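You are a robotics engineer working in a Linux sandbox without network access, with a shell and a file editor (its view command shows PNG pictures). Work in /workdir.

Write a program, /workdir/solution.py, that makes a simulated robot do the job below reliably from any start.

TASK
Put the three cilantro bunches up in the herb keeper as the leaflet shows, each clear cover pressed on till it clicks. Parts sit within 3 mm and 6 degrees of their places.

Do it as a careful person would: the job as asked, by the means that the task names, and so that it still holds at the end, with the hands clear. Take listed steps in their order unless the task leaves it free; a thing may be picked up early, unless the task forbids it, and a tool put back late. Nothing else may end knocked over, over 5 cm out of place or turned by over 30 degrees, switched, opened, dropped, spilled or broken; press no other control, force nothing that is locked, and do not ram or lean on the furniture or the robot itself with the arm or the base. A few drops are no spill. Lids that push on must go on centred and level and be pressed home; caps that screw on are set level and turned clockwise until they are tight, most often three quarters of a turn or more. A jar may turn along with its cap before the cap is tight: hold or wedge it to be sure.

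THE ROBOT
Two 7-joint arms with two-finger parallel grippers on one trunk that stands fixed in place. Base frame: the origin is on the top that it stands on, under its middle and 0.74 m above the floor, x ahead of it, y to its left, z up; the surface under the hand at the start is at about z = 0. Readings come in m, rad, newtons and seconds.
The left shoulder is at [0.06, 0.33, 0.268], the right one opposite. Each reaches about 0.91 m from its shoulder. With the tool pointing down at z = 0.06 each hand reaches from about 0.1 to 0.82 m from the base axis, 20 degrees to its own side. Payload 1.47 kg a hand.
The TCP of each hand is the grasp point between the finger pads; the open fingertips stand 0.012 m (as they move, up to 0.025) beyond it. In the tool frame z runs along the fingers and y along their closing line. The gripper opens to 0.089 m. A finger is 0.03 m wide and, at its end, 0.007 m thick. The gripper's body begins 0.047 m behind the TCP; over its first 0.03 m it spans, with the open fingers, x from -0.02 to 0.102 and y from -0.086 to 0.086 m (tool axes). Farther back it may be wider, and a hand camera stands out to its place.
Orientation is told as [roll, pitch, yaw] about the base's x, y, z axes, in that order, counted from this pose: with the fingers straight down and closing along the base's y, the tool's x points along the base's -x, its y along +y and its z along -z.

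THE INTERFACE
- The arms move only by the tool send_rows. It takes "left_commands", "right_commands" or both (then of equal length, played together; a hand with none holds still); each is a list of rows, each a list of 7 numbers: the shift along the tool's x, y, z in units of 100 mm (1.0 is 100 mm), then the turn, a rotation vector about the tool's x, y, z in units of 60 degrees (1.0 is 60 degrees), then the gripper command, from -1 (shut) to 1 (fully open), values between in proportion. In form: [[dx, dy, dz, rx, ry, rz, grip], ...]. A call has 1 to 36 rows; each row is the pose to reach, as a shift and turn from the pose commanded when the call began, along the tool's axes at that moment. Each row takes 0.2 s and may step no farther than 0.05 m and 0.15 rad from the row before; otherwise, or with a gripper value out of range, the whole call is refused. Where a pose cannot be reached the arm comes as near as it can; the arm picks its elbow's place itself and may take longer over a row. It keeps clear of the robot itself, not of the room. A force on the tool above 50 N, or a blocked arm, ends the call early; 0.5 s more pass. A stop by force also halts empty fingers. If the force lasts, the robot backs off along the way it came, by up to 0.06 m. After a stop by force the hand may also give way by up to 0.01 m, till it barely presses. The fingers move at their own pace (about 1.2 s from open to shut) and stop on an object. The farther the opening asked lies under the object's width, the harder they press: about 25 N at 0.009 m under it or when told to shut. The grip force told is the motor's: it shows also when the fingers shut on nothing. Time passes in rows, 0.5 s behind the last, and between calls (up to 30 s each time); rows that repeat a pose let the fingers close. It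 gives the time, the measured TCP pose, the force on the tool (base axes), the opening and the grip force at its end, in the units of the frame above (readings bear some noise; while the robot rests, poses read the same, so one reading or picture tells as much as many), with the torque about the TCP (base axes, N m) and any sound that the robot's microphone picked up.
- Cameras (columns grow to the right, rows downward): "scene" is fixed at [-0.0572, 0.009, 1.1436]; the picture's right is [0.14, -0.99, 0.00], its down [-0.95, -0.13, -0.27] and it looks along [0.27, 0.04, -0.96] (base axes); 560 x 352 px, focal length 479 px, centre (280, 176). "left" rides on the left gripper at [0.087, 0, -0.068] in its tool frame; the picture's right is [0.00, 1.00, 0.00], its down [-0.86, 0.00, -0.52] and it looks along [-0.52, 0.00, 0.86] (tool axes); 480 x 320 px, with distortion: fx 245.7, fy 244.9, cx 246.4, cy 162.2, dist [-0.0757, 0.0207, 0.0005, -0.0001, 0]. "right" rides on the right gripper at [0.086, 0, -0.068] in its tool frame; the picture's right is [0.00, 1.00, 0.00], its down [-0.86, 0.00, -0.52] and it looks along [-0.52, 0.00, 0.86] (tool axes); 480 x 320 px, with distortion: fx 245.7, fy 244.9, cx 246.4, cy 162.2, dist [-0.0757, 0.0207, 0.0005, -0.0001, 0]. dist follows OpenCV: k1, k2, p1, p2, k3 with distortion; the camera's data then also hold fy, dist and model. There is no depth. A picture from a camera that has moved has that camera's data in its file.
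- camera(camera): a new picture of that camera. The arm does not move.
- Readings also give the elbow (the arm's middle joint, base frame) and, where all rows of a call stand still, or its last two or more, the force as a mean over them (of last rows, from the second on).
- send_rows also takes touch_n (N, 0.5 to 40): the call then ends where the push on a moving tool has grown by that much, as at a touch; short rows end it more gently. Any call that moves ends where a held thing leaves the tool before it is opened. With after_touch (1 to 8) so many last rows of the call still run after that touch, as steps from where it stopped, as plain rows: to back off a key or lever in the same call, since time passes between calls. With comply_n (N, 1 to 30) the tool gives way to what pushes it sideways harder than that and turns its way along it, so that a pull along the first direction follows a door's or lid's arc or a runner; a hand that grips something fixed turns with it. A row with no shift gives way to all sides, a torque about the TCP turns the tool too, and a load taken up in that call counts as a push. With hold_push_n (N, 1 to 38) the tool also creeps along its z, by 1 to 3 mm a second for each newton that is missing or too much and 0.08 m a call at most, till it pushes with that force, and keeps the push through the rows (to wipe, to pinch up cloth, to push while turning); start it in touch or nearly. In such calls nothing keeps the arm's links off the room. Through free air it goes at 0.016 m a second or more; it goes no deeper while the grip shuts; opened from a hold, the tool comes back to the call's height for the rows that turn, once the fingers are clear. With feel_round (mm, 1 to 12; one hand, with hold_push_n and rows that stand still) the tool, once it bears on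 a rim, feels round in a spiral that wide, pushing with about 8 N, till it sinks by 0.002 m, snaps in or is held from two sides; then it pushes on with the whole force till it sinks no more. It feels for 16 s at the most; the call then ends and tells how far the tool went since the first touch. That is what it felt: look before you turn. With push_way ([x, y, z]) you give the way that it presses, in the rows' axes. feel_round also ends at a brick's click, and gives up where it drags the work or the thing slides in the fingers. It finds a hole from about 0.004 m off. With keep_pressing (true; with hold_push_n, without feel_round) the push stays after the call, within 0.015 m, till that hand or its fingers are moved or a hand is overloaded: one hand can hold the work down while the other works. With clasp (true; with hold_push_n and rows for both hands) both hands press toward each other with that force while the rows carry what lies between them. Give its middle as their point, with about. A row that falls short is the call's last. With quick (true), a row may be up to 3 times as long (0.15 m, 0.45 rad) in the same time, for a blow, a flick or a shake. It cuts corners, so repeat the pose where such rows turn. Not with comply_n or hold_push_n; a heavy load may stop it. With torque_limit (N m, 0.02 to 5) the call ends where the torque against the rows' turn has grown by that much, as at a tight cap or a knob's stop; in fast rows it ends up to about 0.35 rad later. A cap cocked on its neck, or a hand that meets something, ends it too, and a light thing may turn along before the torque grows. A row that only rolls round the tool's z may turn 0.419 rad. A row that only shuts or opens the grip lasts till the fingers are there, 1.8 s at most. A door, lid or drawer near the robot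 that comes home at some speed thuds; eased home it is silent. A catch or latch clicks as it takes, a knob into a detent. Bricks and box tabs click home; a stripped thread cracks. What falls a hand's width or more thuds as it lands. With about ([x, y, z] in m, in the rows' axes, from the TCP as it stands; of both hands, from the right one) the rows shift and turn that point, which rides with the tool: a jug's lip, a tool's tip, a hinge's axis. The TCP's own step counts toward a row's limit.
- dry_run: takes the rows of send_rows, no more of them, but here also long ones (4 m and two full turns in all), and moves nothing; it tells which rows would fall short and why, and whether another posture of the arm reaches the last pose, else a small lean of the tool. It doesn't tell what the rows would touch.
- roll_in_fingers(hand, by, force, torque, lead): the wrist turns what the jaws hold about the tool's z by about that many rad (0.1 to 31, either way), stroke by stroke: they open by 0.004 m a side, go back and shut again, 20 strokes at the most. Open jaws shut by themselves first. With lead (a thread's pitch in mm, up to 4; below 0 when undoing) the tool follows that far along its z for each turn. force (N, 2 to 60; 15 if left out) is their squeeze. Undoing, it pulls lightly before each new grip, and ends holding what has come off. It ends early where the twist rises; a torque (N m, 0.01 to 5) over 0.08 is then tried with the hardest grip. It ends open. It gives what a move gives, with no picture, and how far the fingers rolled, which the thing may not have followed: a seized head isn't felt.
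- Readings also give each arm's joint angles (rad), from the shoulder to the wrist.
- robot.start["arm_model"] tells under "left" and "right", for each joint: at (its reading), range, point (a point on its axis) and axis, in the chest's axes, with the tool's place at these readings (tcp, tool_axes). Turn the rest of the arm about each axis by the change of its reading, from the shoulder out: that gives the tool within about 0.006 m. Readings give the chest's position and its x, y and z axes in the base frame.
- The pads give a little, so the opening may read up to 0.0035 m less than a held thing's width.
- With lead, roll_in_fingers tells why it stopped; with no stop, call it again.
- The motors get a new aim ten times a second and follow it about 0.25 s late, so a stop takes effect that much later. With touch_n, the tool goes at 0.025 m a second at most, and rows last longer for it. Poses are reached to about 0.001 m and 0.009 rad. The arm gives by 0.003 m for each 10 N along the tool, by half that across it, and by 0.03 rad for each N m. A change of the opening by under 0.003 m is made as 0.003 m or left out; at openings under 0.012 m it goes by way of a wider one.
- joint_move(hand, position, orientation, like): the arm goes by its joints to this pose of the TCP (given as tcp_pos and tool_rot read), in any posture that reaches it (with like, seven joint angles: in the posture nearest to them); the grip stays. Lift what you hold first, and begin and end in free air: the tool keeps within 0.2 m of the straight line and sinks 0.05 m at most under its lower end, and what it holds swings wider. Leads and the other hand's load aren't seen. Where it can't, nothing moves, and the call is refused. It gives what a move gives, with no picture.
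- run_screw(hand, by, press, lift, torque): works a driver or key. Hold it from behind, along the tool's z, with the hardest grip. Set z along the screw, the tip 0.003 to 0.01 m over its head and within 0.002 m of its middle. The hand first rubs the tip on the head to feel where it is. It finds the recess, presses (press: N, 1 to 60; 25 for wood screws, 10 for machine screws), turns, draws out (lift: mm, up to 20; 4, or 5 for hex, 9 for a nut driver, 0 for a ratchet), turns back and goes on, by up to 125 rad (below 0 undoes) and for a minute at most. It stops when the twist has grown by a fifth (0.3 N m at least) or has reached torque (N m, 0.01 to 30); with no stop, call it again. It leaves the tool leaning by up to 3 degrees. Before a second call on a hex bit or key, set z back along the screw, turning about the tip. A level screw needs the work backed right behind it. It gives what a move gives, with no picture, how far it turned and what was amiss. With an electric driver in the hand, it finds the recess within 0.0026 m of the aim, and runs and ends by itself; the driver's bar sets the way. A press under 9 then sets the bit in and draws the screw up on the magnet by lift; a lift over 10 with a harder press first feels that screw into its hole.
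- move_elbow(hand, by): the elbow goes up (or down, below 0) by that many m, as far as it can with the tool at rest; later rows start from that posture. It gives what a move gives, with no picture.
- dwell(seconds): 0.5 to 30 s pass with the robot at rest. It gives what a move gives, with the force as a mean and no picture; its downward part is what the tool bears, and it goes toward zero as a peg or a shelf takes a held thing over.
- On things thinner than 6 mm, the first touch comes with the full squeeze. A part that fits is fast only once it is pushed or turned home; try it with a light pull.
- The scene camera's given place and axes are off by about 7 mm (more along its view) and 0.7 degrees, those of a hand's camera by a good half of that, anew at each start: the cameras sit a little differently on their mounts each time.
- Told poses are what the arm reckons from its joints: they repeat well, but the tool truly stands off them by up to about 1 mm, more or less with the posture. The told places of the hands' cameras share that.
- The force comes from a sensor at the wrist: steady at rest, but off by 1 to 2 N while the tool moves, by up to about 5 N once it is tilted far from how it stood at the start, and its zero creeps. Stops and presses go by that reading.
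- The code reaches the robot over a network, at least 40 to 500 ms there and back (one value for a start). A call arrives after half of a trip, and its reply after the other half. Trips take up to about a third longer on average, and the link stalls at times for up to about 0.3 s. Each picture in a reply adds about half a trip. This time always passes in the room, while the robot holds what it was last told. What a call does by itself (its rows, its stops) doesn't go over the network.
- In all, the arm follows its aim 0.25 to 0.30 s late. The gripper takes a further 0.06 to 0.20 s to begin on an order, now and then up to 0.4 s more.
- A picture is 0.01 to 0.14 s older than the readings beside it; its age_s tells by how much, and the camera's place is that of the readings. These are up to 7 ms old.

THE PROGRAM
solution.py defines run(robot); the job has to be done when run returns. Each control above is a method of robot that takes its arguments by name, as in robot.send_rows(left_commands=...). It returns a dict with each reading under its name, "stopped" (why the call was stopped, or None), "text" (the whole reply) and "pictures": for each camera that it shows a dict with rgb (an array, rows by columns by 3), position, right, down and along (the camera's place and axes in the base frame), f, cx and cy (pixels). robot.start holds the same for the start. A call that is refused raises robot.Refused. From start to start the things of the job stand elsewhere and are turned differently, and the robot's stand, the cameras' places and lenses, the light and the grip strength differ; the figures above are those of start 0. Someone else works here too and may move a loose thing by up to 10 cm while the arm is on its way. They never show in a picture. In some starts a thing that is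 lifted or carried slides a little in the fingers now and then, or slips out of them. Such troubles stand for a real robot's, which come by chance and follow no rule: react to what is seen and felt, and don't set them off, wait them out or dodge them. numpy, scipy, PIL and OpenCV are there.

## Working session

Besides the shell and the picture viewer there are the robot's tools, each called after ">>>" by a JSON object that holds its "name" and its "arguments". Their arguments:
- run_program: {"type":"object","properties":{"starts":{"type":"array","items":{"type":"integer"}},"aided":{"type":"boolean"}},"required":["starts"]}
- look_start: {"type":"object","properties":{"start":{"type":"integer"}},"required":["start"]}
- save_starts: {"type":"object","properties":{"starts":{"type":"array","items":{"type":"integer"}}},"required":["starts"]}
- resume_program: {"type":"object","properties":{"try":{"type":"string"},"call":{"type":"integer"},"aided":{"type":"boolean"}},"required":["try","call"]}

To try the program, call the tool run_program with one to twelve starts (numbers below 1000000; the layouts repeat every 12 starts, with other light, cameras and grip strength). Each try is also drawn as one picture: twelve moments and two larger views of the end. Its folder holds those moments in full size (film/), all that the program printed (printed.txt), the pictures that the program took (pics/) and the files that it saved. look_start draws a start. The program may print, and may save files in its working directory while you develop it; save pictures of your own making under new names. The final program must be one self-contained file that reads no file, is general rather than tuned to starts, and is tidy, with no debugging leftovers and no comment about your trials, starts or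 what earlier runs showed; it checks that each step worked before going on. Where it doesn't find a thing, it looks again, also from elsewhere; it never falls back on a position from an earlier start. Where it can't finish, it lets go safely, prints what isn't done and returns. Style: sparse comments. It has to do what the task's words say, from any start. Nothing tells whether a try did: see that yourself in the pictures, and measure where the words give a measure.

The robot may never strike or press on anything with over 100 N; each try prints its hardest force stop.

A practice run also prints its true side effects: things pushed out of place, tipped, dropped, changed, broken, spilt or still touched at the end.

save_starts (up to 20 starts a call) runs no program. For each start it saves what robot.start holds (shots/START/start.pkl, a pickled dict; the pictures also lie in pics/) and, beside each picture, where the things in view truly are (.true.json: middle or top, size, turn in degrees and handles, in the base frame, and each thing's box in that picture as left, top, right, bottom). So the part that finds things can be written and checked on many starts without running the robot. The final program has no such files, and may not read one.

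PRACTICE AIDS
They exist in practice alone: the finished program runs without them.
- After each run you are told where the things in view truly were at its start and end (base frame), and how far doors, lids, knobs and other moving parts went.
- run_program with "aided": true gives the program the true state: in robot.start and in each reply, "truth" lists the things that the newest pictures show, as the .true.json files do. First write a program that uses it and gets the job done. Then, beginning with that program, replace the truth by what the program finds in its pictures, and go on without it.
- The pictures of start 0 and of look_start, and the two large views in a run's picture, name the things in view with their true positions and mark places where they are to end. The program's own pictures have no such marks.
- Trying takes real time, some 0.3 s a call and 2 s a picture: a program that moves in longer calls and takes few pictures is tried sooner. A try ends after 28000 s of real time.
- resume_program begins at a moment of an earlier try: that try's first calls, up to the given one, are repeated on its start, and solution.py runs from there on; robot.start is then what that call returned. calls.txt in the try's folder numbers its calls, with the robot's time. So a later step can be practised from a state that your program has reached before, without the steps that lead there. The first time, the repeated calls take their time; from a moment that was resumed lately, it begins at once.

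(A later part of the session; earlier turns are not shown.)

```bash
cd /workdir && wc -l src/*.py && cat mk.sh && ls
```

```text
   76 src/a_head.py
  271 src/b_kin.py
  117 src/c_arm.py
  212 src/d_view.py
  161 src/e_keeper.py
  269 src/f_shapes.py
  226 src/g_plan.py
  108 src/h_scene.py
  424 src/i_job.py
 1864 total
#!/bin/sh
cd /workdir; cat src/*.py dev_tail.py $1 > solution.py; python3 -m py_compile solution.py
__pycache__
cposes.pkl
dev.py
dev_tail.py
dev_world.py
e1.py
e2.py
e3.py
e4.py
e5.py
exp1.py
k0.py
kin0.py
kin1.py
lg.sh
lib0.py
log.txt
mk.sh
mont.py
o1.txt
o2.txt
ov.py
parts0.pkl
parts1.pkl
parts2.pkl
parts5.pkl
parts7.pkl
parts8.pkl
pics
poses.pkl
prof.py
rect.py
runs
shots
sim.py
solution.py
src
src_v1
src_v3
start0
t.py
t2.py
t3.py
trace.py
v
```

```bash
cd /workdir && cat src/i_job.py
```

```text
# ---------------------------------------------------------------- the job

class Job:
    def __init__(self, robot):
        self.robot = robot
        self.left, self.right = self.arms = [Arm(robot, side) for side in SIDES]
        self.scene = None
        self.round, self.doubted, self.sweeps = 0, None, 0

    def other(self, arm):
        return self.right if arm is self.left else self.left

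    def obstacles(self, arm, without=None):
        return self.scene.solids(without) + [self.other(arm).body()]

    # ------------------------------------------------------------ moving through the air

    def travel(self, arm, postures):
        """Takes the arm to the first of these postures that there is a free way to, above the loose parts."""
        obstacles, balls = self.obstacles(arm), arm.balls(fine=True)
        for q in postures[:4]:
            floor = min(CLUTTER_TOP, lowest(arm.p, arm.R, balls), lowest(*tool_pose(arm.side, q), balls)) - 0.024
            way = Space(arm.side, obstacles + [Box((0, 0, 0), np.eye(3), (2, 2, floor))], balls).route(arm.q, q)
            if way is not None and all(arm.joint_line(step) for step in way):
                log("travel", arm.side, len(way), "miss", np.abs(arm.q - q).max(), "t", arm.reply["time_s"])
                return True
        if len(postures):
            log("no way", arm.side, len(postures))
        return False

    def travel_to_any(self, arm, poses, margin=0.025, also=()):
        postures = np.vstack([all_postures(arm.side, p, R, 30) for p, R in poses])
        clutter = Box((0, 0, 0), np.eye(3), (2, 2, CLUTTER_TOP - 0.03))
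        gap = Space(arm.side, self.obstacles(arm) + [clutter, *also], arm.balls()).gap(postures)
        cost = norm(postures - arm.q) + 3 * tightness(gap, 0.06)
        order = np.argsort(cost)
        return self.travel(arm, postures[order[gap[order] > margin]][::5])

    def park(self, arm):
        place = np.array([0.27, 0.34 * arm.outward, 0.42])
        if norm(arm.p - place) > 0.03:
            self.travel_to_any(arm, [(place, R @ DOWN) for R in rot_z(np.radians(np.arange(0, 360, 30)))], 0.035)
        if arm.asked < FULL_OPENING - 0.003 and not arm.grip:
            arm.set_opening(FULL_OPENING)

    def point_camera(self, arm, eye, target, downs=range(0, 360, 30)):
        """Aims the camera so that the target shows clear of the fingers; downs are headings for the picture's foot."""
        for lift in (0.0, 0.05, 0.1):
            poses = [arm.lens.tool_pose(eye + lift * Z, target, down) for down in heading(np.radians(downs))]
            if self.travel_to_any(arm, poses):
                return True
        return False

    # ------------------------------------------------------------ looking

    def view(self, arm, focus):
        """A view from the arm's camera, without what the arms hide of things that are as far off as the focus."""
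        view, other = View(arm.picture(), arm.lens).hide_fingers(arm.opening), self.other(arm)
        hand = hand_balls(other.opening, True)
        hand = np.c_[tool_points(other.p, other.R, hand), hand[:, 3] + 0.001]
        view.hide_balls(np.vstack([arm.links()[LINK_FRAME < 5], other.links(), hand]), norm(focus - view.eye) + 0.03)
        return view

    def first_look(self):
        pictures = self.robot.start["pictures"]
        overview = View(pictures["scene"], Lens(pictures["scene"]))
        pose, match = find_keeper(overview, (0.35, 0.0), (0.16, 0.24), np.radians(np.arange(-90, 90, 6)))
        log("keeper", pose, match)
        views = [overview] + [View(pictures[arm.side], arm.lens).hide_fingers(arm.opening) for arm in self.arms]
        self.scene = Scene(Keeper(pose), views, overview.eye)

    def calibrate(self, arm):
        """Fits the arm's camera to the empty base, seen from all round; returns those views."""
        keeper, pictures = self.scene.keeper, []
        for x, y, z, down in ((-0.09, 0, 0.22, 0), (0, 0.09, 0.23, -90), (0, -0.09, 0.23, 90), (0.04, 0, 0.32, 0)):
            eye = keeper.centre + [x, y * arm.outward, z]
            if self.point_camera(arm, eye, keeper.centre + BASE_TOP * Z, down * arm.outward + np.arange(-30, 31, 15)):
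                pictures.append(arm.picture())
        if len(pictures) < 2:
            raise Trouble("the keeper base can't be looked at")
        pose, match = find_keeper(View(pictures[0], arm.lens), keeper.pose, (0.12, 0.12),
                                  keeper.pose[2] + np.radians(np.arange(-20, 21, 2)))
        log("keeper", pose, match)
        keeper.pose = pose
        calibrate(keeper, arm.lens, pictures)
        return [View(picture, arm.lens).hide_fingers(arm.opening) for picture in pictures]

    def arms_for(self, point):
        """Both arms, the one that is better placed for a point first."""
        return self.arms if point[1] > self.scene.keeper.pose[1] + 0.02 else self.arms[::-1]

    def look_around(self, spot, height=0.28):
        """Views of a spot on the table from three sides, other ones each time."""
        arm, other = self.arms_for(spot)
        self.park(other)
        self.round += 1
        views = []
        for way in heading(np.radians(np.array([0, 120, 240]) + 50 * self.round)):
            eye = spot * [1, 1, 0] + 0.11 * way + height * Z
            eye[1] = np.clip(eye[1], self.scene.edges[1] + 0.1, self.scene.edges[0] - 0.06)
            if self.point_camera(arm, eye, spot):
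                views.append(self.view(arm, spot))
        return views

    def survey(self, arm):
        y = self.scene.edges[arm is self.right] - 0.2 * arm.outward
        x = self.scene.keeper.pose[0]
        return [view for dx in (-0.1, 0.1) for view in self.look_around(np.array([x + dx, y, 0.02]), 0.32)]

    def get_to_know(self):
        self.first_look()
        self.park(self.left)
        views = self.calibrate(self.right) + self.survey(self.right)
        self.park(self.right)
        views += self.calibrate(self.left) + self.survey(self.left)
        self.scene.measure_room(views, 0.004)
        self.scene.measure_boards(views)
        self.scene.update(views)

    def search(self, near):
        """Looks over the table, from near outward, till no part is missing."""
        left, right = self.scene.edges
        spots = grid([0.14, 0.36, 0.58], np.linspace(right + 0.13, left - 0.13, 4), [0.02])
        for spot in [near * [1, 1, 0] + 0.02 * Z, *spots[np.argsort(norm(spots - near))]]:
            if self.sweeps == 2 or not any(map(self.scene.missing, KINDS)):
                return
            self.scene.update(self.look_around(spot))
        self.sweeps += 1

    def look_closely(self, kind):
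        """Makes sure of the loose parts of a kind that were seen poorly or only from afar."""
        for _ in range(3):
            vague = [part for part in self.scene.loose_parts(kind) if part.met < kind.least_met
                     or sum(norm(view.eye - part.centre) < 0.36 for view in part.views) < 2]
            if vague:
                self.scene.update(self.look_around(vague[0].centre))

    def review_keeper(self):
        scene = self.scene
        views = self.look_around(scene.keeper.centre + 0.07 * Z, 0.3)
        if len(views) < 2:
            return
        empty = scene.open_slots(CUP)
        if scene.keeper.refit(views, empty)[1] < 0.25:
            pose = find_keeper(views[0], scene.keeper.pose, (0.12, 0.12), np.radians(np.arange(-40, 41, 3)))[0]
            keeper, met = Keeper(pose).refit(views, empty, (8, 6, 4, 3, 2, 1.5), 0.01)
            scene.keeper = keeper if met > 0.35 else scene.keeper
        scene.review_slots(views)
        scene.update(views)

    # ------------------------------------------------------------ taking a part

    def slot_put(self, arm, grip, slot, without=None):
        kind = grip.held.kind
        goal = self.scene.goal(kind, slot)
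        goal.centre[2] += grip.drop(self.scene.top(slot))
        lead = self.scene.top(slot) + 0.045 - goal.at(kind.low)[2]
        return Put(arm, self.obstacles(arm, without), goal, grip, lead)

    def plan_to_slot(self, arm, part, slot, without, limit=6.0):
        self.park(self.other(arm))
        return plan_transfer(arm, part, self.obstacles(arm, without),
                             lambda grip: self.slot_put(arm, grip, slot, without), limit)

    def choose(self, kind):
        """The arm, loose part and slot that are easiest to bring together, with the plan for it."""
        usual = self.left if kind in (CUP, HOLDER) else self.right
        for arm in (usual, self.other(usual)):
            for slot in self.scene.open_slots(kind)[::-arm.outward]:
                best = None
                for part in self.scene.loose_parts(kind):
                    plan = self.plan_to_slot(arm, part, slot, part, best[3][0] - 0.3 if best else 6.0)
                    best = (arm, part, slot, plan) if plan else best
                if best:
                    return best
        return None

    def take(self, arm, part, grip, pick):
        kind = part.kind
        log("take", arm.side, kind.name, part.centre, part.axis, "grip", grip.held.centre, grip.held.axis, "costs",
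            grip.cost, pick.cost, "R", pick.R[:, 2], pick.R[:, 0])
        if arm.opening < pick.opening:
            arm.set_opening(pick.opening)
        if not self.travel(arm, pick.postures):
            raise Trouble(f"there is no way to the {kind.name}", part.centre)
        arm.set_opening(pick.opening)
        view = self.view(arm, part.centre)
        seen = confirm(part, [view], spread=(.003, .003, .003, .05, .05))
        if seen and seen.matches(part, 0.006, 0.15):
            seen = fit_part(part, [view] + part.views[:4], (3,))
        elif self.doubted is not None and norm(self.doubted - part.centre) < 0.004:
            seen = part
        else:
            self.doubted = part.centre
            raise Trouble(f"the {kind.name} is not where it was", part.centre)
        report_part("before", seen)
        p, R = grip.nearest_pose(seen, pick.R)
        arm.move(p - 0.04 * R[:, 2], R, step=0.005, touch_n=4) or arm.creep(p)
        log("at part", (arm.p - p) * 1000, arm.force)
        if norm(arm.p - p) > 0.004 or not arm.shut_on(grip):
            arm.snags.append((p, R))
            arm.move(pick.start, pick.R, step=0.015)
            raise Trouble(f"the {kind.name} could not be gripped", part.centre)
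        self.scene.loose.remove(part)
        if arm.move(p + pick.end - pick.p, R, step=0.012):
            raise Trouble(f"the {kind.name} could not be lifted", part.centre)
        log("lifted", arm.opening, arm.squeeze, arm.force)

    # ------------------------------------------------------------ laying a part down

    def resting_places(self, arm, part):
        return self.scene.resting_places(part, np.array([0.38, self.scene.keeper.pose[1] + 0.2 * arm.outward, 0]))

    def lay_down(self, arm, places):
        """Leaves the held part at the first of these places that can be reached."""
        for place in places:
            put = Put(arm, self.obstacles(arm), place, arm.grip, 0.11).best()
            if put and self.travel(arm, put.postures):
                log("lay down", place.centre, place.axis)
                arm.move(put.p + 0.03 * Z, put.R, step=0.005, touch_n=4) or arm.creep(put.p - 0.012 * Z)
                arm.let_go(put)
                self.scene.loose.append(place)
                return
        raise Trouble(f"there is no place for the {arm.grip.held.kind.name}")

    def make_reachable(self, kind):
        """Moves a part that can't be put up from where it lies, or else one that hems it in, to an open place."""
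        parts, slot = self.scene.loose_parts(kind), self.scene.open_slots(kind)[0]
        around = [other for other in self.scene.loose if other not in parts
                  and any(clearance(other.rods(), part.skin(), 0.0) < 0.05 for part in parts)]
        for part in parts + around:
            for arm in self.arms_for(part.centre):
                self.park(self.other(arm))
                obstacles = self.obstacles(arm, part)
                for place in self.resting_places(arm, part):
                    plan = plan_transfer(arm, part, obstacles, lambda grip: Put(arm, obstacles, place, grip, 0.11))
                    if plan and (part in around or self.plan_to_slot(arm, place, slot, part)):
                        self.take(arm, part, *plan[1:3])
                        return self.lay_down(arm, [place, *self.resting_places(arm, part)])
        raise Trouble(f"no {kind.name} can be reached", parts[0].centre)

    # ------------------------------------------------------------ putting a part up

    def post_watcher(self, arm, put):
        """Brings the other arm's camera to where it sees the held part from the side; False if it can't."""
        watcher, held = self.other(arm), arm.grip.part(arm.p, arm.R)
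        end = held.at(held.kind.low)
        down = follow(arm.side, arm.q, put.p, put.R)
        postures = [q for q in (down, follow(arm.side, down, put.end, put.R)) if np.isfinite(q).all()]
        ways = directions([50, 65], 14)
        hand, links = hand_balls(arm.opening), arm.links()
        blocking = [Balls(tool_points(arm.p, arm.R, hand), hand[:, 3]), Balls(links[:, :3], links[:, 3])]
        beside = [part for part in self.scene.put_up() if norm((part.centre - end)[:2]) > 0.04]
        blocking += self.scene.fixtures() + [rod for part in beside for rod in part.rods()]
        greens = [rod for part in beside if part.kind is BUNCH for rod in part.rods()]
        marks = [end, end - 0.075 * Z] if held.kind is COVER else [end + 0.01 * Z]
        rays = ways[:, None] * np.linspace(0.03, 0.28, 18)[:, None]
        sight = clearance(blocking, np.hstack([mark + rays for mark in marks]), 0.0)
        behind = clearance(greens, marks[-1] - rays, 0.0)
        across = np.abs(unit(ways * [1, 1, 0]) @ arm.R[:, 1])
        cost = 1 - across + tightness(sight, 0.025) + 0.3 * tightness(np.maximum(behind, 0), 0.02) + 0.3 * ways[:, 2]
        cost += 0.15 * norm(end + 0.25 * ways - watcher.p)
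        target = end - min(0.05, (end[2] - BASE_TOP) / 2) * Z
        for i in np.argsort(cost)[:24]:
            for distance in (0.23, 0.29):
                poses = [watcher.lens.tool_pose(end + distance * ways[i], target, down)
                         for down in heading(ROLLS[::3]) @ frame_about(ways[i]).T]
                if sight[i] > 0 and self.travel_to_any(watcher, poses, also=[arm.body(q) for q in postures]):
                    log("watcher", ways[i], distance, "across", across[i], "sight", sight[i], "behind", behind[i])
                    return True
        log("no watcher")
        return False

    def insert(self, arm, slot, put, views):
        """Lowers the held part into its slot; returns whether it got there."""
        scene, kind = self.scene, arm.grip.held.kind
        keeper, met = scene.keeper.refit(views, scene.open_slots(CUP))
        if met < 0.1 and len(views) > 1:
            raise Trouble("the keeper base is not where it was")
        goal = scene.goal(kind, slot, keeper if met > 0.3 else None)
        goal.centre[2] += arm.grip.drop(scene.top(slot))
        p, R = arm.grip.nearest_pose(goal, put.R)
        rim = p + (scene.top(slot) - goal.at(kind.low)[2]) * Z
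        aside = np.zeros(3)
        if kind is COVER:
            bunch = leaning_bunch(scene.goal(BUNCH, slot), views)
            report_part("leaning", bunch)
            aside = (bunch.at(BUNCH.high - 0.012) - goal.centre) * [1, 1, 0]
        if arm.move(rim + aside + 0.008 * Z, R, step=0.005, touch_n=4):
            return False
        if kind is COVER and (arm.creep(rim + aside - 0.02 * Z) > 0.004 or arm.creep(rim - 0.055 * Z) > 0.004):
            log("on leaves", (arm.p - rim) * 1000)
            return False
        short = arm.creep(p - (0.0 if kind is BUNCH else 0.002) * Z)
        log("down", (arm.p - p) * 1000, arm.force)
        if short > 0.007 and kind is not BUNCH:
            arm.push_down(8, rows=3, feel_round=4)
            short = arm.creep(np.r_[arm.p[:2], p[2] - 0.002]) if arm.p[2] > p[2] else 0
            log("down again", (arm.p - p) * 1000, arm.force)
        return short < 0.007

    def put_up(self, arm, slot, put):
        scene, kind, watcher = self.scene, arm.grip.held.kind, self.other(arm)
        for attempt in range(5):
            self.park(watcher)
            if attempt or not self.travel(arm, put.postures):
                put = self.slot_put(arm, arm.grip, slot).best()
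                if not put or not self.travel(arm, put.postures):
                    raise Trouble(f"there is no way to the keeper with the {kind.name}")
            log("put", slot, put.cost, put.R[:, 2], put.R[:, 0])
            lookers = [arm, watcher] if self.post_watcher(arm, put) else [arm]
            guess = arm.grip.part(arm.p, arm.R)
            views = [self.view(looker, guess.centre) for looker in lookers]
            seen = held_part(guess, views) or guess
            arm.grip = Grip(Part(kind, (seen.centre - arm.p) @ arm.R, seen.axis @ arm.R), arm.grip.width)
            log("hold", (seen.centre - guess.centre) * 1000, np.degrees(angle_between(seen.axis, guess.axis)))
            report_part("held", seen)
            if not seen.matches(guess, 0.006, 0.1):
                continue
            if self.insert(arm, slot, put, views):
                break
            arm.move(np.r_[arm.p[:2], put.start[2]], step=0.01)
        else:
            raise Trouble(f"the {kind.name} does not go into its place")
        if kind is COVER and (arm.push_down(13) or arm.push_down(20)):
            scene.clicked.add(slot)
        scene.slots[slot].append(kind)
        arm.let_go(put)
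        goal = scene.goal(kind, slot)
        if kind is COVER:
            if slot not in scene.clicked:
                self.press_cover(arm, slot)
        elif not scene.is_seated(kind, slot, [self.view(looker, goal.centre) for looker in lookers]):
            raise Trouble(f"the {kind.name} is not seen in its place", goal.centre)

    def press_cover(self, arm, slot):
        """Presses a cover home with the shut fingertips on its top."""
        self.park(self.other(arm))
        top = self.scene.goal(COVER, slot).at(COVER.high) + finger_tip(0.0) * Z
        if not self.travel_to_any(arm, [(top + 0.06 * Z, R @ DOWN) for R in rot_z(ROLLS[::3])]):
            raise Trouble("there is no way to the cover's top")
        arm.set_opening(0.0)
        arm.move(top + 0.025 * Z, step=0.01)
        felt = arm.creep(top - 0.008 * Z) > 0.003
        log("cover top", felt, (arm.p - top) * 1000)
        if felt and any(arm.push_down(force) for force in (13, 22, 34)):
            self.scene.clicked.add(slot)
        arm.move(top + 0.06 * Z, step=0.015)
        if not felt:
            self.scene.slots[slot].pop()
            raise Trouble("the cover is not in its place", top)

    # ------------------------------------------------------------ the whole

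    def bring(self, kind):
        self.look_closely(kind)
        if not self.scene.loose_parts(kind):
            raise Trouble(f"no {kind.name} is in sight")
        choice = self.choose(kind)
        if not choice:
            return self.make_reachable(kind)
        arm, part, slot, (_, grip, pick, put) = choice
        self.take(arm, part, grip, pick)
        self.put_up(arm, slot, put)

    def empty_hands(self):
        for arm in self.arms:
            arm.read(self.robot.dwell(seconds=0.5))
            if arm.grip:
                self.park(self.other(arm))
                self.lay_down(arm, self.resting_places(arm, arm.grip.held))

    def recover(self, trouble):
        """Empties the hands and finds out anew where things are."""
        self.empty_hands()
        keeper = self.scene.keeper.centre
        near = keeper if trouble.near is None else trouble.near
        at_keeper = self.scene.keeper.box().distance(near * [1, 1, 0]) < 0.01
        if not at_keeper:
            self.scene.update(self.look_around(near))
        if at_keeper or any(map(self.scene.missing, KINDS)):
            self.review_keeper()
        self.search(near)

    def work(self):
        self.get_to_know()
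        scene = self.scene
        self.search(scene.keeper.centre)
        tries, trouble = dict.fromkeys(KINDS, 0), None
        while kind := next((kind for kind in KINDS if scene.open_slots(kind) and tries[kind] < 10), None):
            try:
                if trouble:
                    self.recover(trouble)
                    trouble = None
                else:
                    tries[kind] += 1
                    self.bring(kind)
            except Trouble as error:
                log("TROUBLE", error, error.near)
                tries[kind] += trouble is not None
                trouble = error

    def finish(self):
        """Leaves the hands empty and clear; returns what is not done."""
        try:
            self.empty_hands()
            for arm in self.arms:
                self.park(arm)
        except Trouble as trouble:
            print("The hands could not be cleared:", trouble)
        slots = self.scene.slots
        return ([f"place {slot + 1} has no {KINDS[len(kinds)].name}" for slot, kinds in enumerate(slots) if COVER not in kinds]
                + [f"cover {slot + 1} did not click" for slot, kinds in enumerate(slots)
                   if COVER in kinds and slot not in self.scene.clicked])


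def run(robot):
    job = Job(robot)
    try:
        job.work()
    except Trouble as trouble:
        print("Stopped:", trouble)
    undone = job.finish()
    print("Not done: " + "; ".join(undone) if undone else "Done: all three covers clicked.")
```

```bash
cd /workdir && cat src/a_head.py src/b_kin.py src/c_arm.py
```

```text
"""Puts three cilantro bunches up in the herb keeper: cups, stem holders, bunches, covers."""
import heapq
from functools import lru_cache

import cv2
import numpy as np
from scipy import ndimage
from scipy.spatial.transform import Rotation

X, Y, Z = np.eye(3)
DOWN = np.diag([-1.0, 1.0, -1.0])
MIRROR = np.diag([1.0, -1.0, 1.0])
SIDES = ("left", "right")


class Trouble(Exception):
    """A step did not work out; near is where to look for what it was about."""

    def __init__(self, message, near=None):
        super().__init__(message)
        self.near = near


def norm(v):
    return np.sqrt(np.einsum("...i,...i", v, v))


def unit(v):
    return v / np.maximum(norm(v), 1e-12)[..., None]


def turn(rotvec):
    return Rotation.from_rotvec(rotvec).as_matrix()


def rotvec(R):
    return Rotation.from_matrix(R).as_rotvec()


def axis_turn(angle, i, j):
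    angle = np.asarray(angle, float)
    R = np.zeros(angle.shape + (3, 3))
    R[..., 3 - i - j, 3 - i - j] = 1
    R[..., i, i] = R[..., j, j] = np.cos(angle)
    R[..., j, i] = np.sin(angle)
    R[..., i, j] = -R[..., j, i]
    return R


def rot_z(angle):
    return axis_turn(angle, 0, 1)


def rot_y(angle):
    return axis_turn(angle, 2, 0)


def heading(angle):
    return np.stack([np.cos(angle), np.sin(angle), 0 * angle], -1)


def angle_between(a, b):
    return np.arccos(np.clip((a * b).sum(-1), -1, 1))


def swing(a, b):
    """The shortest turn that takes direction a to b."""
    return turn(unit(np.cross(a, b)) * angle_between(a, b))


def frame_about(axis, x=None):
    """Axes (as columns) whose z is the given one and whose x is near the given one."""
    x = unit(np.cross(Z if abs(axis[2]) < 0.7 else X, axis) if x is None else x - (x @ axis) * axis)
    return np.stack([x, np.cross(axis, x), axis], -1)


# ---------------------------------------------------------------- arm model

SHOULDER = np.array([0.06, -0.33, 0.268])
LINK_STEPS = np.array([[0, 0, 0], [0, 0, 0], [0, 0, .293], [.0525, 0, 0], [-.0775, 0, .3425],
                       [0, 0, 0], [-.076, 0, .097]])
TOOL_LENGTH = 0.1498
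TOOL_TURN = np.diag([-1.0, -1.0, 1.0])
JOINT_LOW = np.array([-3.054, -2.024, -3.054, -0.052, -3.054, -1.658, -3.054])
JOINT_HIGH = np.array([3.054, 2.059, 3.054, 3.159, 3.054, 3.106, 3.054])
FULL_OPENING = 0.0888
LOWEST_ELBOW = 0.34  # the controller lifts an elbow that is asked to be lower
ELBOW_ROOM = 0.03  # and lets it drift a little
LINK_CAPSULES = [  # frame, ends, radius; of the right arm, the left one is its mirror image
    (0, (0, 0, -.22), (0, 0, -.10), .052), (0, (0, -.015, -.03), (0, .07, 0), .053),
    (1, (0, .07, .05), (0, .07, .125), .05), (1, (0, 0, .12), (0, 0, .19), .05),
    (2, (.025, .01, -.05), (.0525, .015, 0), .049), (2, (.0525, -.025, 0), (.0525, -.065, 0), .05),
    (3, (-.04, -.068, .04), (-.0775, -.068, .075), .047), (3, (-.0775, -.005, .075), (-.0775, 0, .19), .045),
    (4, (0, -.03, -.125), (0, -.06, -.04), .037),
    (5, (0, -.055, 0), (0, .015, 0), .043), (5, (-.076, 0, -.022), (-.076, 0, .09), .043)]


def capsule_balls(a, b, radius, step):
    count = int(np.ceil(norm(np.subtract(b, a)) / step)) + 1
    return np.c_[np.linspace(a, b, count), np.full(count, radius)]


LINK_BALLS = np.vstack([capsule_balls(a, b, r, 0.042) for _, a, b, r in LINK_CAPSULES])
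LINK_FRAME = np.concatenate([[f] * len(capsule_balls(a, b, r, 0.042)) for f, a, b, r in LINK_CAPSULES])


def finger_tip(opening):
    """How far the fingertips stand beyond the TCP."""
    return np.sqrt(0.055 ** 2 - (0.0355 - (FULL_OPENING - opening) / 2) ** 2) - 0.030


@lru_cache(maxsize=256)
def hand_balls(opening, fine=False):
    """Balls (x, y, z, radius) in the tool frame that cover fingers, body and camera."""
    tip = finger_tip(opening)
    if fine:
        finger = [(x, r, -back, r) for back, r in ((.004, .004), (.012, .004), (.02, .0045), (.03, .006))
                  for x in np.linspace(r - .015, .015 - r, 4)]
        finger += [(x, out, -back, r) for out, back, r in ((.01, .041, .01), (.018, .051, .01), (.028, .063, .012))
                   for x in (-.006, .006)]
    else:
        finger = [(x, .004, -back, .009) for back in (.007, .025) for x in (-.008, .008)]
        finger += [(0, .012, -.043, .016), (0, .026, -.061, .017)]
    finger = np.array(finger) + [0, opening / 2, tip, 0]
    half = np.vstack([finger, [(0, 0.4 * opening + .032, -.06, .017), (0, .036, -.08, .018), (0, .02, -.068, .021)]])
    body = [(0, 0, -.068, .021), (-.006, 0, -.128, .046), (.052, 0, -.1, .014), (.084, 0, -.085, .02),
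            (.086, 0, -.069, .015)]
    body += [(.032 * x - .006, .032 * y, -.095, .014) for x, y, _ in heading(np.radians(np.arange(0, 360, 36)))]
    return np.vstack([half, half * [1, -1, 1, 1], body])


def link_frames(side, q):
    """Origins and axes of the seven links and of the tool, for any number of postures."""
    q = np.asarray(q, float)
    origin, R = SHOULDER + np.zeros(q.shape[:-1] + (3,)), np.eye(3)
    origins, axes = [], []
    for j in range(7):
        origin = origin + R @ LINK_STEPS[j]
        R = R @ (rot_y if j % 2 else rot_z)(q[..., j])
        origins.append(origin)
        axes.append(R)
    origins = np.stack(origins + [origin + R[..., 2] * TOOL_LENGTH], -2)
    axes = np.stack(axes + [R @ TOOL_TURN], -3)
    if side == "left":
        return origins @ MIRROR, MIRROR @ axes @ MIRROR
    return origins, axes


def tool_pose(side, q):
    origins, axes = link_frames(side, q)
    return origins[..., 7, :], axes[..., 7, :, :]


def link_points(side, origins, axes):
    local = LINK_BALLS[:, :3] @ (MIRROR if side == "left" else np.eye(3))
    return origins[..., LINK_FRAME, :] + (axes[..., LINK_FRAME, :, :] * local[:, None, :]).sum(-1)


def tool_points(p, R, balls):
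    return p[..., None, :] + balls[:, :3] @ np.swapaxes(R, -1, -2)


def within_limits(q, margin):
    return ((q > JOINT_LOW + margin) & (q < JOINT_HIGH - margin)).all(-1)


def all_postures(side, p, R, steps=48):
    """Closed-form solutions for a tool pose, over a sweep of the last joint."""
    if side == "left":
        p, R = p @ MIRROR, MIRROR @ R @ MIRROR
    q7 = np.linspace(-2.85, 2.85, steps)
    R6 = R @ TOOL_TURN @ rot_z(-q7)
    wrist = p - TOOL_LENGTH * R[:, 2] - R6 @ LINK_STEPS[6] - SHOULDER
    reach, way = norm(wrist), unit(wrist)
    upper, fore = LINK_STEPS[2] + LINK_STEPS[3], LINK_STEPS[4]
    found = []
    with np.errstate(invalid="ignore", divide="ignore"):
        bend = (reach ** 2 - upper @ upper - fore @ fore) / (2 * norm(upper) * norm(fore))
        q4 = angle_between(unit(upper), unit(fore)) + np.arccos(bend)
        along = (upper[0] * np.sin(q4) + upper[2] * np.cos(q4) + fore[2]) / reach
        lean = (R6[..., 1] * way).sum(-1)
        u = R6[..., 1] - lean[:, None] * way
        a = -along * lean / norm(u)
        b = np.sqrt(1 - along ** 2 - a ** 2)
        for swivel in (1, -1):
            z4 = along[:, None] * way + a[:, None] * unit(u) + swivel * b[:, None] * np.cross(way, unit(u))
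            y4 = unit(np.cross(way, z4))
            R4 = np.stack([np.cross(y4, z4), y4, z4], -1)
            S, W = R4 @ rot_y(-q4), np.swapaxes(R4, 1, 2) @ R6
            q5 = np.arctan2(-W[:, 0, 1], W[:, 1, 1])
            q6 = (np.arctan2(-W[:, 2, 0], W[:, 2, 2]) + 2.4) % (2 * np.pi) - 2.4
            for s in (1, -1):
                found.append(np.stack([np.arctan2(s * S[:, 1, 2], s * S[:, 0, 2]), s * np.arccos(S[:, 2, 2]),
                                       np.arctan2(s * S[:, 2, 1], -s * S[:, 2, 0]), q4, q5, q6, q7], -1))
    found = np.vstack(found)
    return found[within_limits(found, 0.18)]


def jacobian(side, origins, axes):
    spin = np.stack([axes[..., j, :, 1] if j % 2 else axes[..., j, :, 2] * (-1 if side == "left" else 1)
                     for j in range(7)], -2)
    shift = np.cross(spin, origins[..., 7:, :] - origins[..., :7, :])
    return np.swapaxes(np.concatenate([shift, 0.3 * spin], -1), -1, -2)


def follow(side, q, p, R):
    """The postures that the arm slides into from q when rows take the tool to a nearby pose; nan if none."""
    q = np.array(q, float)
    for _ in range(14):
        origins, axes = link_frames(side, q)
        miss = np.concatenate([p - origins[..., 7, :], 0.3 * rotvec(R @ np.swapaxes(axes[..., 7, :, :], -1, -2))], -1)
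        size = norm(miss)[..., None]
        if size.max() < 2e-4:
            break
        J = jacobian(side, origins, axes)
        step = miss * np.minimum(1, 0.025 / np.maximum(size, 1e-9))
        Jt = np.swapaxes(J, -1, -2)
        q += (Jt @ np.linalg.solve(J @ Jt + 1e-4 * np.eye(6), step[..., None]))[..., 0]
    return np.where(size < 1e-3, q, np.nan)


def self_gap(links, hand, radii):
    """Least gap between parts of one arm that can meet."""
    def gap(a, ra, b, rb):
        square = (a * a).sum(-1)[..., :, None] + (b * b).sum(-1)[..., None, :] - 2 * a @ np.swapaxes(b, -1, -2)
        return (np.sqrt(np.maximum(square, 0)) - ra[:, None] - rb).min((-1, -2))

    def group(low, high):
        pick = (LINK_FRAME >= low) & (LINK_FRAME <= high)
        return links[..., pick, :], LINK_BALLS[pick, 3]

    return np.minimum(gap(*group(0, 1), *group(4, 5)), gap(*group(0, 3), hand, radii))


# ---------------------------------------------------------------- obstacles

def corner_distance(a, b):
    """Signed distance from a body, given those from two of its faces that meet at a right angle."""
    return np.sqrt(np.maximum(a, 0) ** 2 + np.maximum(b, 0) ** 2) + np.minimum(np.maximum(a, b), 0)


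class Box:
    def __init__(self, centre, R, half):
        self.centre, self.R, self.half = np.array(centre, float), R, np.array(half, float)

    def distance(self, points):
        out = np.abs((points - self.centre) @ self.R) - self.half
        deepest = np.maximum(np.maximum(out[..., 0], out[..., 1]), out[..., 2])
        return norm(np.maximum(out, 0)) + np.minimum(deepest, 0)


class Rod:
    """A cylinder with flat ends."""

    def __init__(self, a, b, radius):
        a, b = np.array(a, float), np.array(b, float)
        self.centre, self.axis, self.half, self.radius = (a + b) / 2, unit(b - a), norm(b - a) / 2, radius

    def distance(self, points):
        d = points - self.centre
        along = d @ self.axis
        side = np.sqrt(np.maximum(np.einsum("...i,...i", d, d) - along ** 2, 0)) - self.radius
        return corner_distance(side, np.abs(along) - self.half)


class Balls:
    def __init__(self, centres, radii):
        self.centres, self.radii = centres, radii

    def distance(self, points):
        square = (points * points).sum(-1)[..., None] + (self.centres ** 2).sum(-1) - 2 * points @ self.centres.T
        return (np.sqrt(np.maximum(square, 0)) - self.radii).min(-1)


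def clearance(obstacles, points, radii):
    gap = np.full(points.shape[:-2], 1.0)
    for obstacle in obstacles:
        gap = np.minimum(gap, (obstacle.distance(points) - radii).min(-1))
    return gap


class Space:
    """What one arm, with its hand as given by balls, has to keep clear of."""

    def __init__(self, side, obstacles, balls):
        self.side, self.obstacles, self.balls = side, obstacles, balls

    def gaps(self, q):
        """Clearance of the links (also from the arm itself) and of the hand."""
        origins, axes = link_frames(self.side, q)
        links = link_points(self.side, origins, axes)
        hand = tool_points(origins[..., 7, :], axes[..., 7, :, :], self.balls)
        radii = LINK_BALLS[:, 3] + np.where((LINK_FRAME == 2) | (LINK_FRAME == 3), ELBOW_ROOM, 0)
        arm = np.minimum(clearance(self.obstacles, links[..., 4:, :], radii[4:]),
                         self_gap(links, hand, self.balls[:, 3]) - 0.028)
        arm = np.minimum(arm, origins[..., 3, 2] - LOWEST_ELBOW)
        return arm, clearance(self.obstacles, hand, self.balls[:, 3])

    def gap(self, q):
        return np.minimum(*self.gaps(q))

    def passable(self, a, b, margin):
        """Whether the straight way in joint space is free; near its ends it may be as tight as they are."""
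        share = np.linspace(0, 1, int(np.abs(b - a).max() / 0.035) + 3)
        gap = self.gap(a + share[:, None] * (b - a))
        length = np.abs(b - a).max()
        ends = np.minimum(gap[0] - 0.002 + 0.04 * length * share, gap[-1] - 0.002 + 0.04 * length * (1 - share))
        return bool((gap >= np.minimum(margin, ends)).all())

    def route(self, start, goal, margin=0.022):
        """Postures to pass on a free way from start to goal, or None."""
        if self.passable(start, goal, margin):
            return [goal]
        rng = np.random.default_rng(0)
        trees = [[(start, None)], [(goal, None)]]
        for spread in (0.25, 0.4, 0.6, 0.9, 1.3):
            trial = start + rng.uniform(-0.1, 1.1, (150, 1)) * (goal - start) + rng.normal(0, spread, (150, 7))
            trial = trial[within_limits(trial, 0.2)]
            trial = trial[self.gap(trial) > margin]
            for q in trial[np.argsort(norm(trial - start) + norm(trial - goal))][:45]:
                joined = []
                for tree in trees:
                    near = np.argsort([norm(node[0] - q) for node in tree])[:2]
                    parent = next((tree[i] for i in near if self.passable(tree[i][0], q, margin)), None)
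                    if parent is not None:
                        tree.append((q, parent))
                        joined.append(tree[-1])
                if len(joined) == 2:
                    return self.shorten(self.branch(joined[0])[::-1] + self.branch(joined[1])[1:], margin)
        return None

    @staticmethod
    def branch(node):
        postures = []
        while node is not None:
            postures.append(node[0])
            node = node[1]
        return postures

    def shorten(self, way, margin):
        kept, i = [], 0
        while i < len(way) - 1:
            i = next((j for j in range(len(way) - 1, i + 1, -1) if self.passable(way[i], way[j], margin)), i + 1)
            kept.append(way[i])
        return kept


# ---------------------------------------------------------------- moving an arm

class Arm:
    def __init__(self, robot, side):
        self.robot, self.side, self.outward = robot, side, 1 if side == "left" else -1
        self.grip, self.snags = None, []
        self.read(robot.start)
        self.aim = (self.p, self.R)
        self.asked = self.opening
        self.lens = Lens(robot.start["pictures"][side], self.p, self.R)

    def read(self, reply):
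        self.reply = reply
        self.p = np.array(reply[self.side + "_tcp_pos"])
        self.R = Rotation.from_euler("xyz", reply[self.side + "_tool_rot"]).as_matrix() @ DOWN
        self.q = np.array(reply[self.side + "_joint angles"])
        self.opening = reply[self.side + "_opening"]
        self.force = np.array(reply[self.side + "_contact_force"])
        self.squeeze = reply[self.side + "_grasp_force"]
        if self.grip and self.opening < self.asked + 0.001:
            lost, self.grip, self.aim = self.grip.part(self.p, self.R), None, (self.p, self.R)
            raise Trouble(f"the {lost.kind.name} slipped out of the fingers", lost.centre)
        return reply

    def balls(self, fine=False):
        return np.vstack([hand_balls(self.opening, fine)] + ([self.grip.load()] if self.grip else []))

    def picture(self):
        return self.robot.camera(camera=self.side)["pictures"][self.side]

    def links(self, q=None):
        return np.c_[link_points(self.side, *link_frames(self.side, self.q if q is None else q)), LINK_BALLS[:, 3]]

    def body(self, q=None):
        """The arm with what it holds as an obstacle, as it stands or in the given posture."""
        links, hand = self.links(q), self.balls()
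        centres = tool_points(*tool_pose(self.side, self.q if q is None else q), hand)
        return Balls(np.vstack([links[:, :3], centres]), np.r_[links[:, 3], hand[:, 3]] + 0.01)

    def send(self, rows, **options):
        grip = float(np.clip(2 * self.asked / FULL_OPENING - 1, -1, 1))
        rows = [[*map(float, row), grip] for row in rows]
        try:
            return self.read(self.robot.send_rows(**{self.side + "_commands": rows}, **options))
        except self.robot.Refused as refusal:
            raise Trouble(f"a move was refused: {refusal}") from refusal

    def move(self, p, R=None, step=0.03, **options):
        """A straight move of the tool; returns why it stopped, if it did."""
        p0, R0 = self.aim
        R = R0 if R is None else R
        shift, spin = (p - p0) @ R0, rotvec(R0.T @ R)
        count = int(np.clip(np.ceil(max(norm(shift) / step, norm(spin) / 0.1)), 1, 36))
        row = np.r_[shift * 10, spin * 3 / np.pi]
        stopped = self.send([row * k / count for k in range(1, count + 1)], **options)["stopped"]
        self.aim = (self.p, self.R) if stopped or set(options) - {"touch_n"} else (p, R)
        return stopped

    def creep(self, p, R=None):
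        """Goes slowly to p, or till something is felt; returns how far above p the tool ends."""
        for stop in np.linspace(self.aim[0], p, int(norm(p - self.aim[0]) / 0.05) + 2)[1:]:
            if self.move(stop, R, step=0.0015, touch_n=3.5):
                break
        return self.p[2] - p[2]

    def push_down(self, force, rows=10, **options):
        """Presses straight down; returns whether that made a click."""
        reply = self.send(np.zeros((rows, 6)), hold_push_n=force, push_way=(-Z @ self.R).tolist(), **options)
        self.aim = (self.p, self.R)
        log("push", force, options, self.p, self.force, reply["text"])
        return "snap" in reply["text"] or "click" in reply["text"]

    def set_opening(self, opening):
        self.asked = float(np.clip(opening, 0, FULL_OPENING))
        self.send([np.zeros(6)])

    def shut_on(self, grip):
        """Closes the fingers on a part; if it isn't between them, opens them again and returns False."""
        opening, kind = self.asked, grip.held.kind
        self.set_opening(grip.width + 0.006)
        self.set_opening(grip.width - kind.pinch)
        log("shut", self.opening, self.squeeze, self.force)
        if not self.asked + 0.0012 < self.opening < grip.width + 0.004:
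            self.set_opening(opening)
            return False
        self.grip = grip
        return True

    def let_go(self, put):
        """Opens the fingers and draws them back."""
        self.grip = None
        self.set_opening(put.opening)
        self.move(self.p + put.end - put.p, step=0.015)

    def joint_step(self, q):
        p, R = tool_pose(self.side, q)
        angles = Rotation.from_matrix(R @ DOWN.T).as_euler("xyz")
        self.read(self.robot.joint_move(hand=self.side, position=p.tolist(), orientation=angles.tolist(),
                                        like=q.tolist()))
        self.aim = (self.p, self.R) if self.reply["stopped"] else (p, R)
        if self.reply["stopped"]:
            raise Trouble("the arm was stopped on its way: " + self.reply["stopped"], self.p)

    def joint_line(self, q, depth=0):
        """Goes straight in joint space, in pieces that are short enough for joint_move; False if it is refused."""
        way = tool_pose(self.side, np.linspace(self.q, q, 15))[0]
        bow = norm(np.cross(way - way[0], unit(way[-1] - way[0]))).max()
        stray = max(bow, norm(way - (way[0] + way[-1]) / 2).max() - norm(way[-1] - way[0]) / 2)
        if depth >= 4 or (stray < 0.15 and way[:, 2].min() > way[[0, -1], 2].min() - 0.035):
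            try:
                self.joint_step(q)
                return True
            except self.robot.Refused:
                log("refused", depth, self.q, q)
        return depth < 4 and self.joint_line((self.q + q) / 2, depth + 1) and self.joint_line(q, depth + 1)
```

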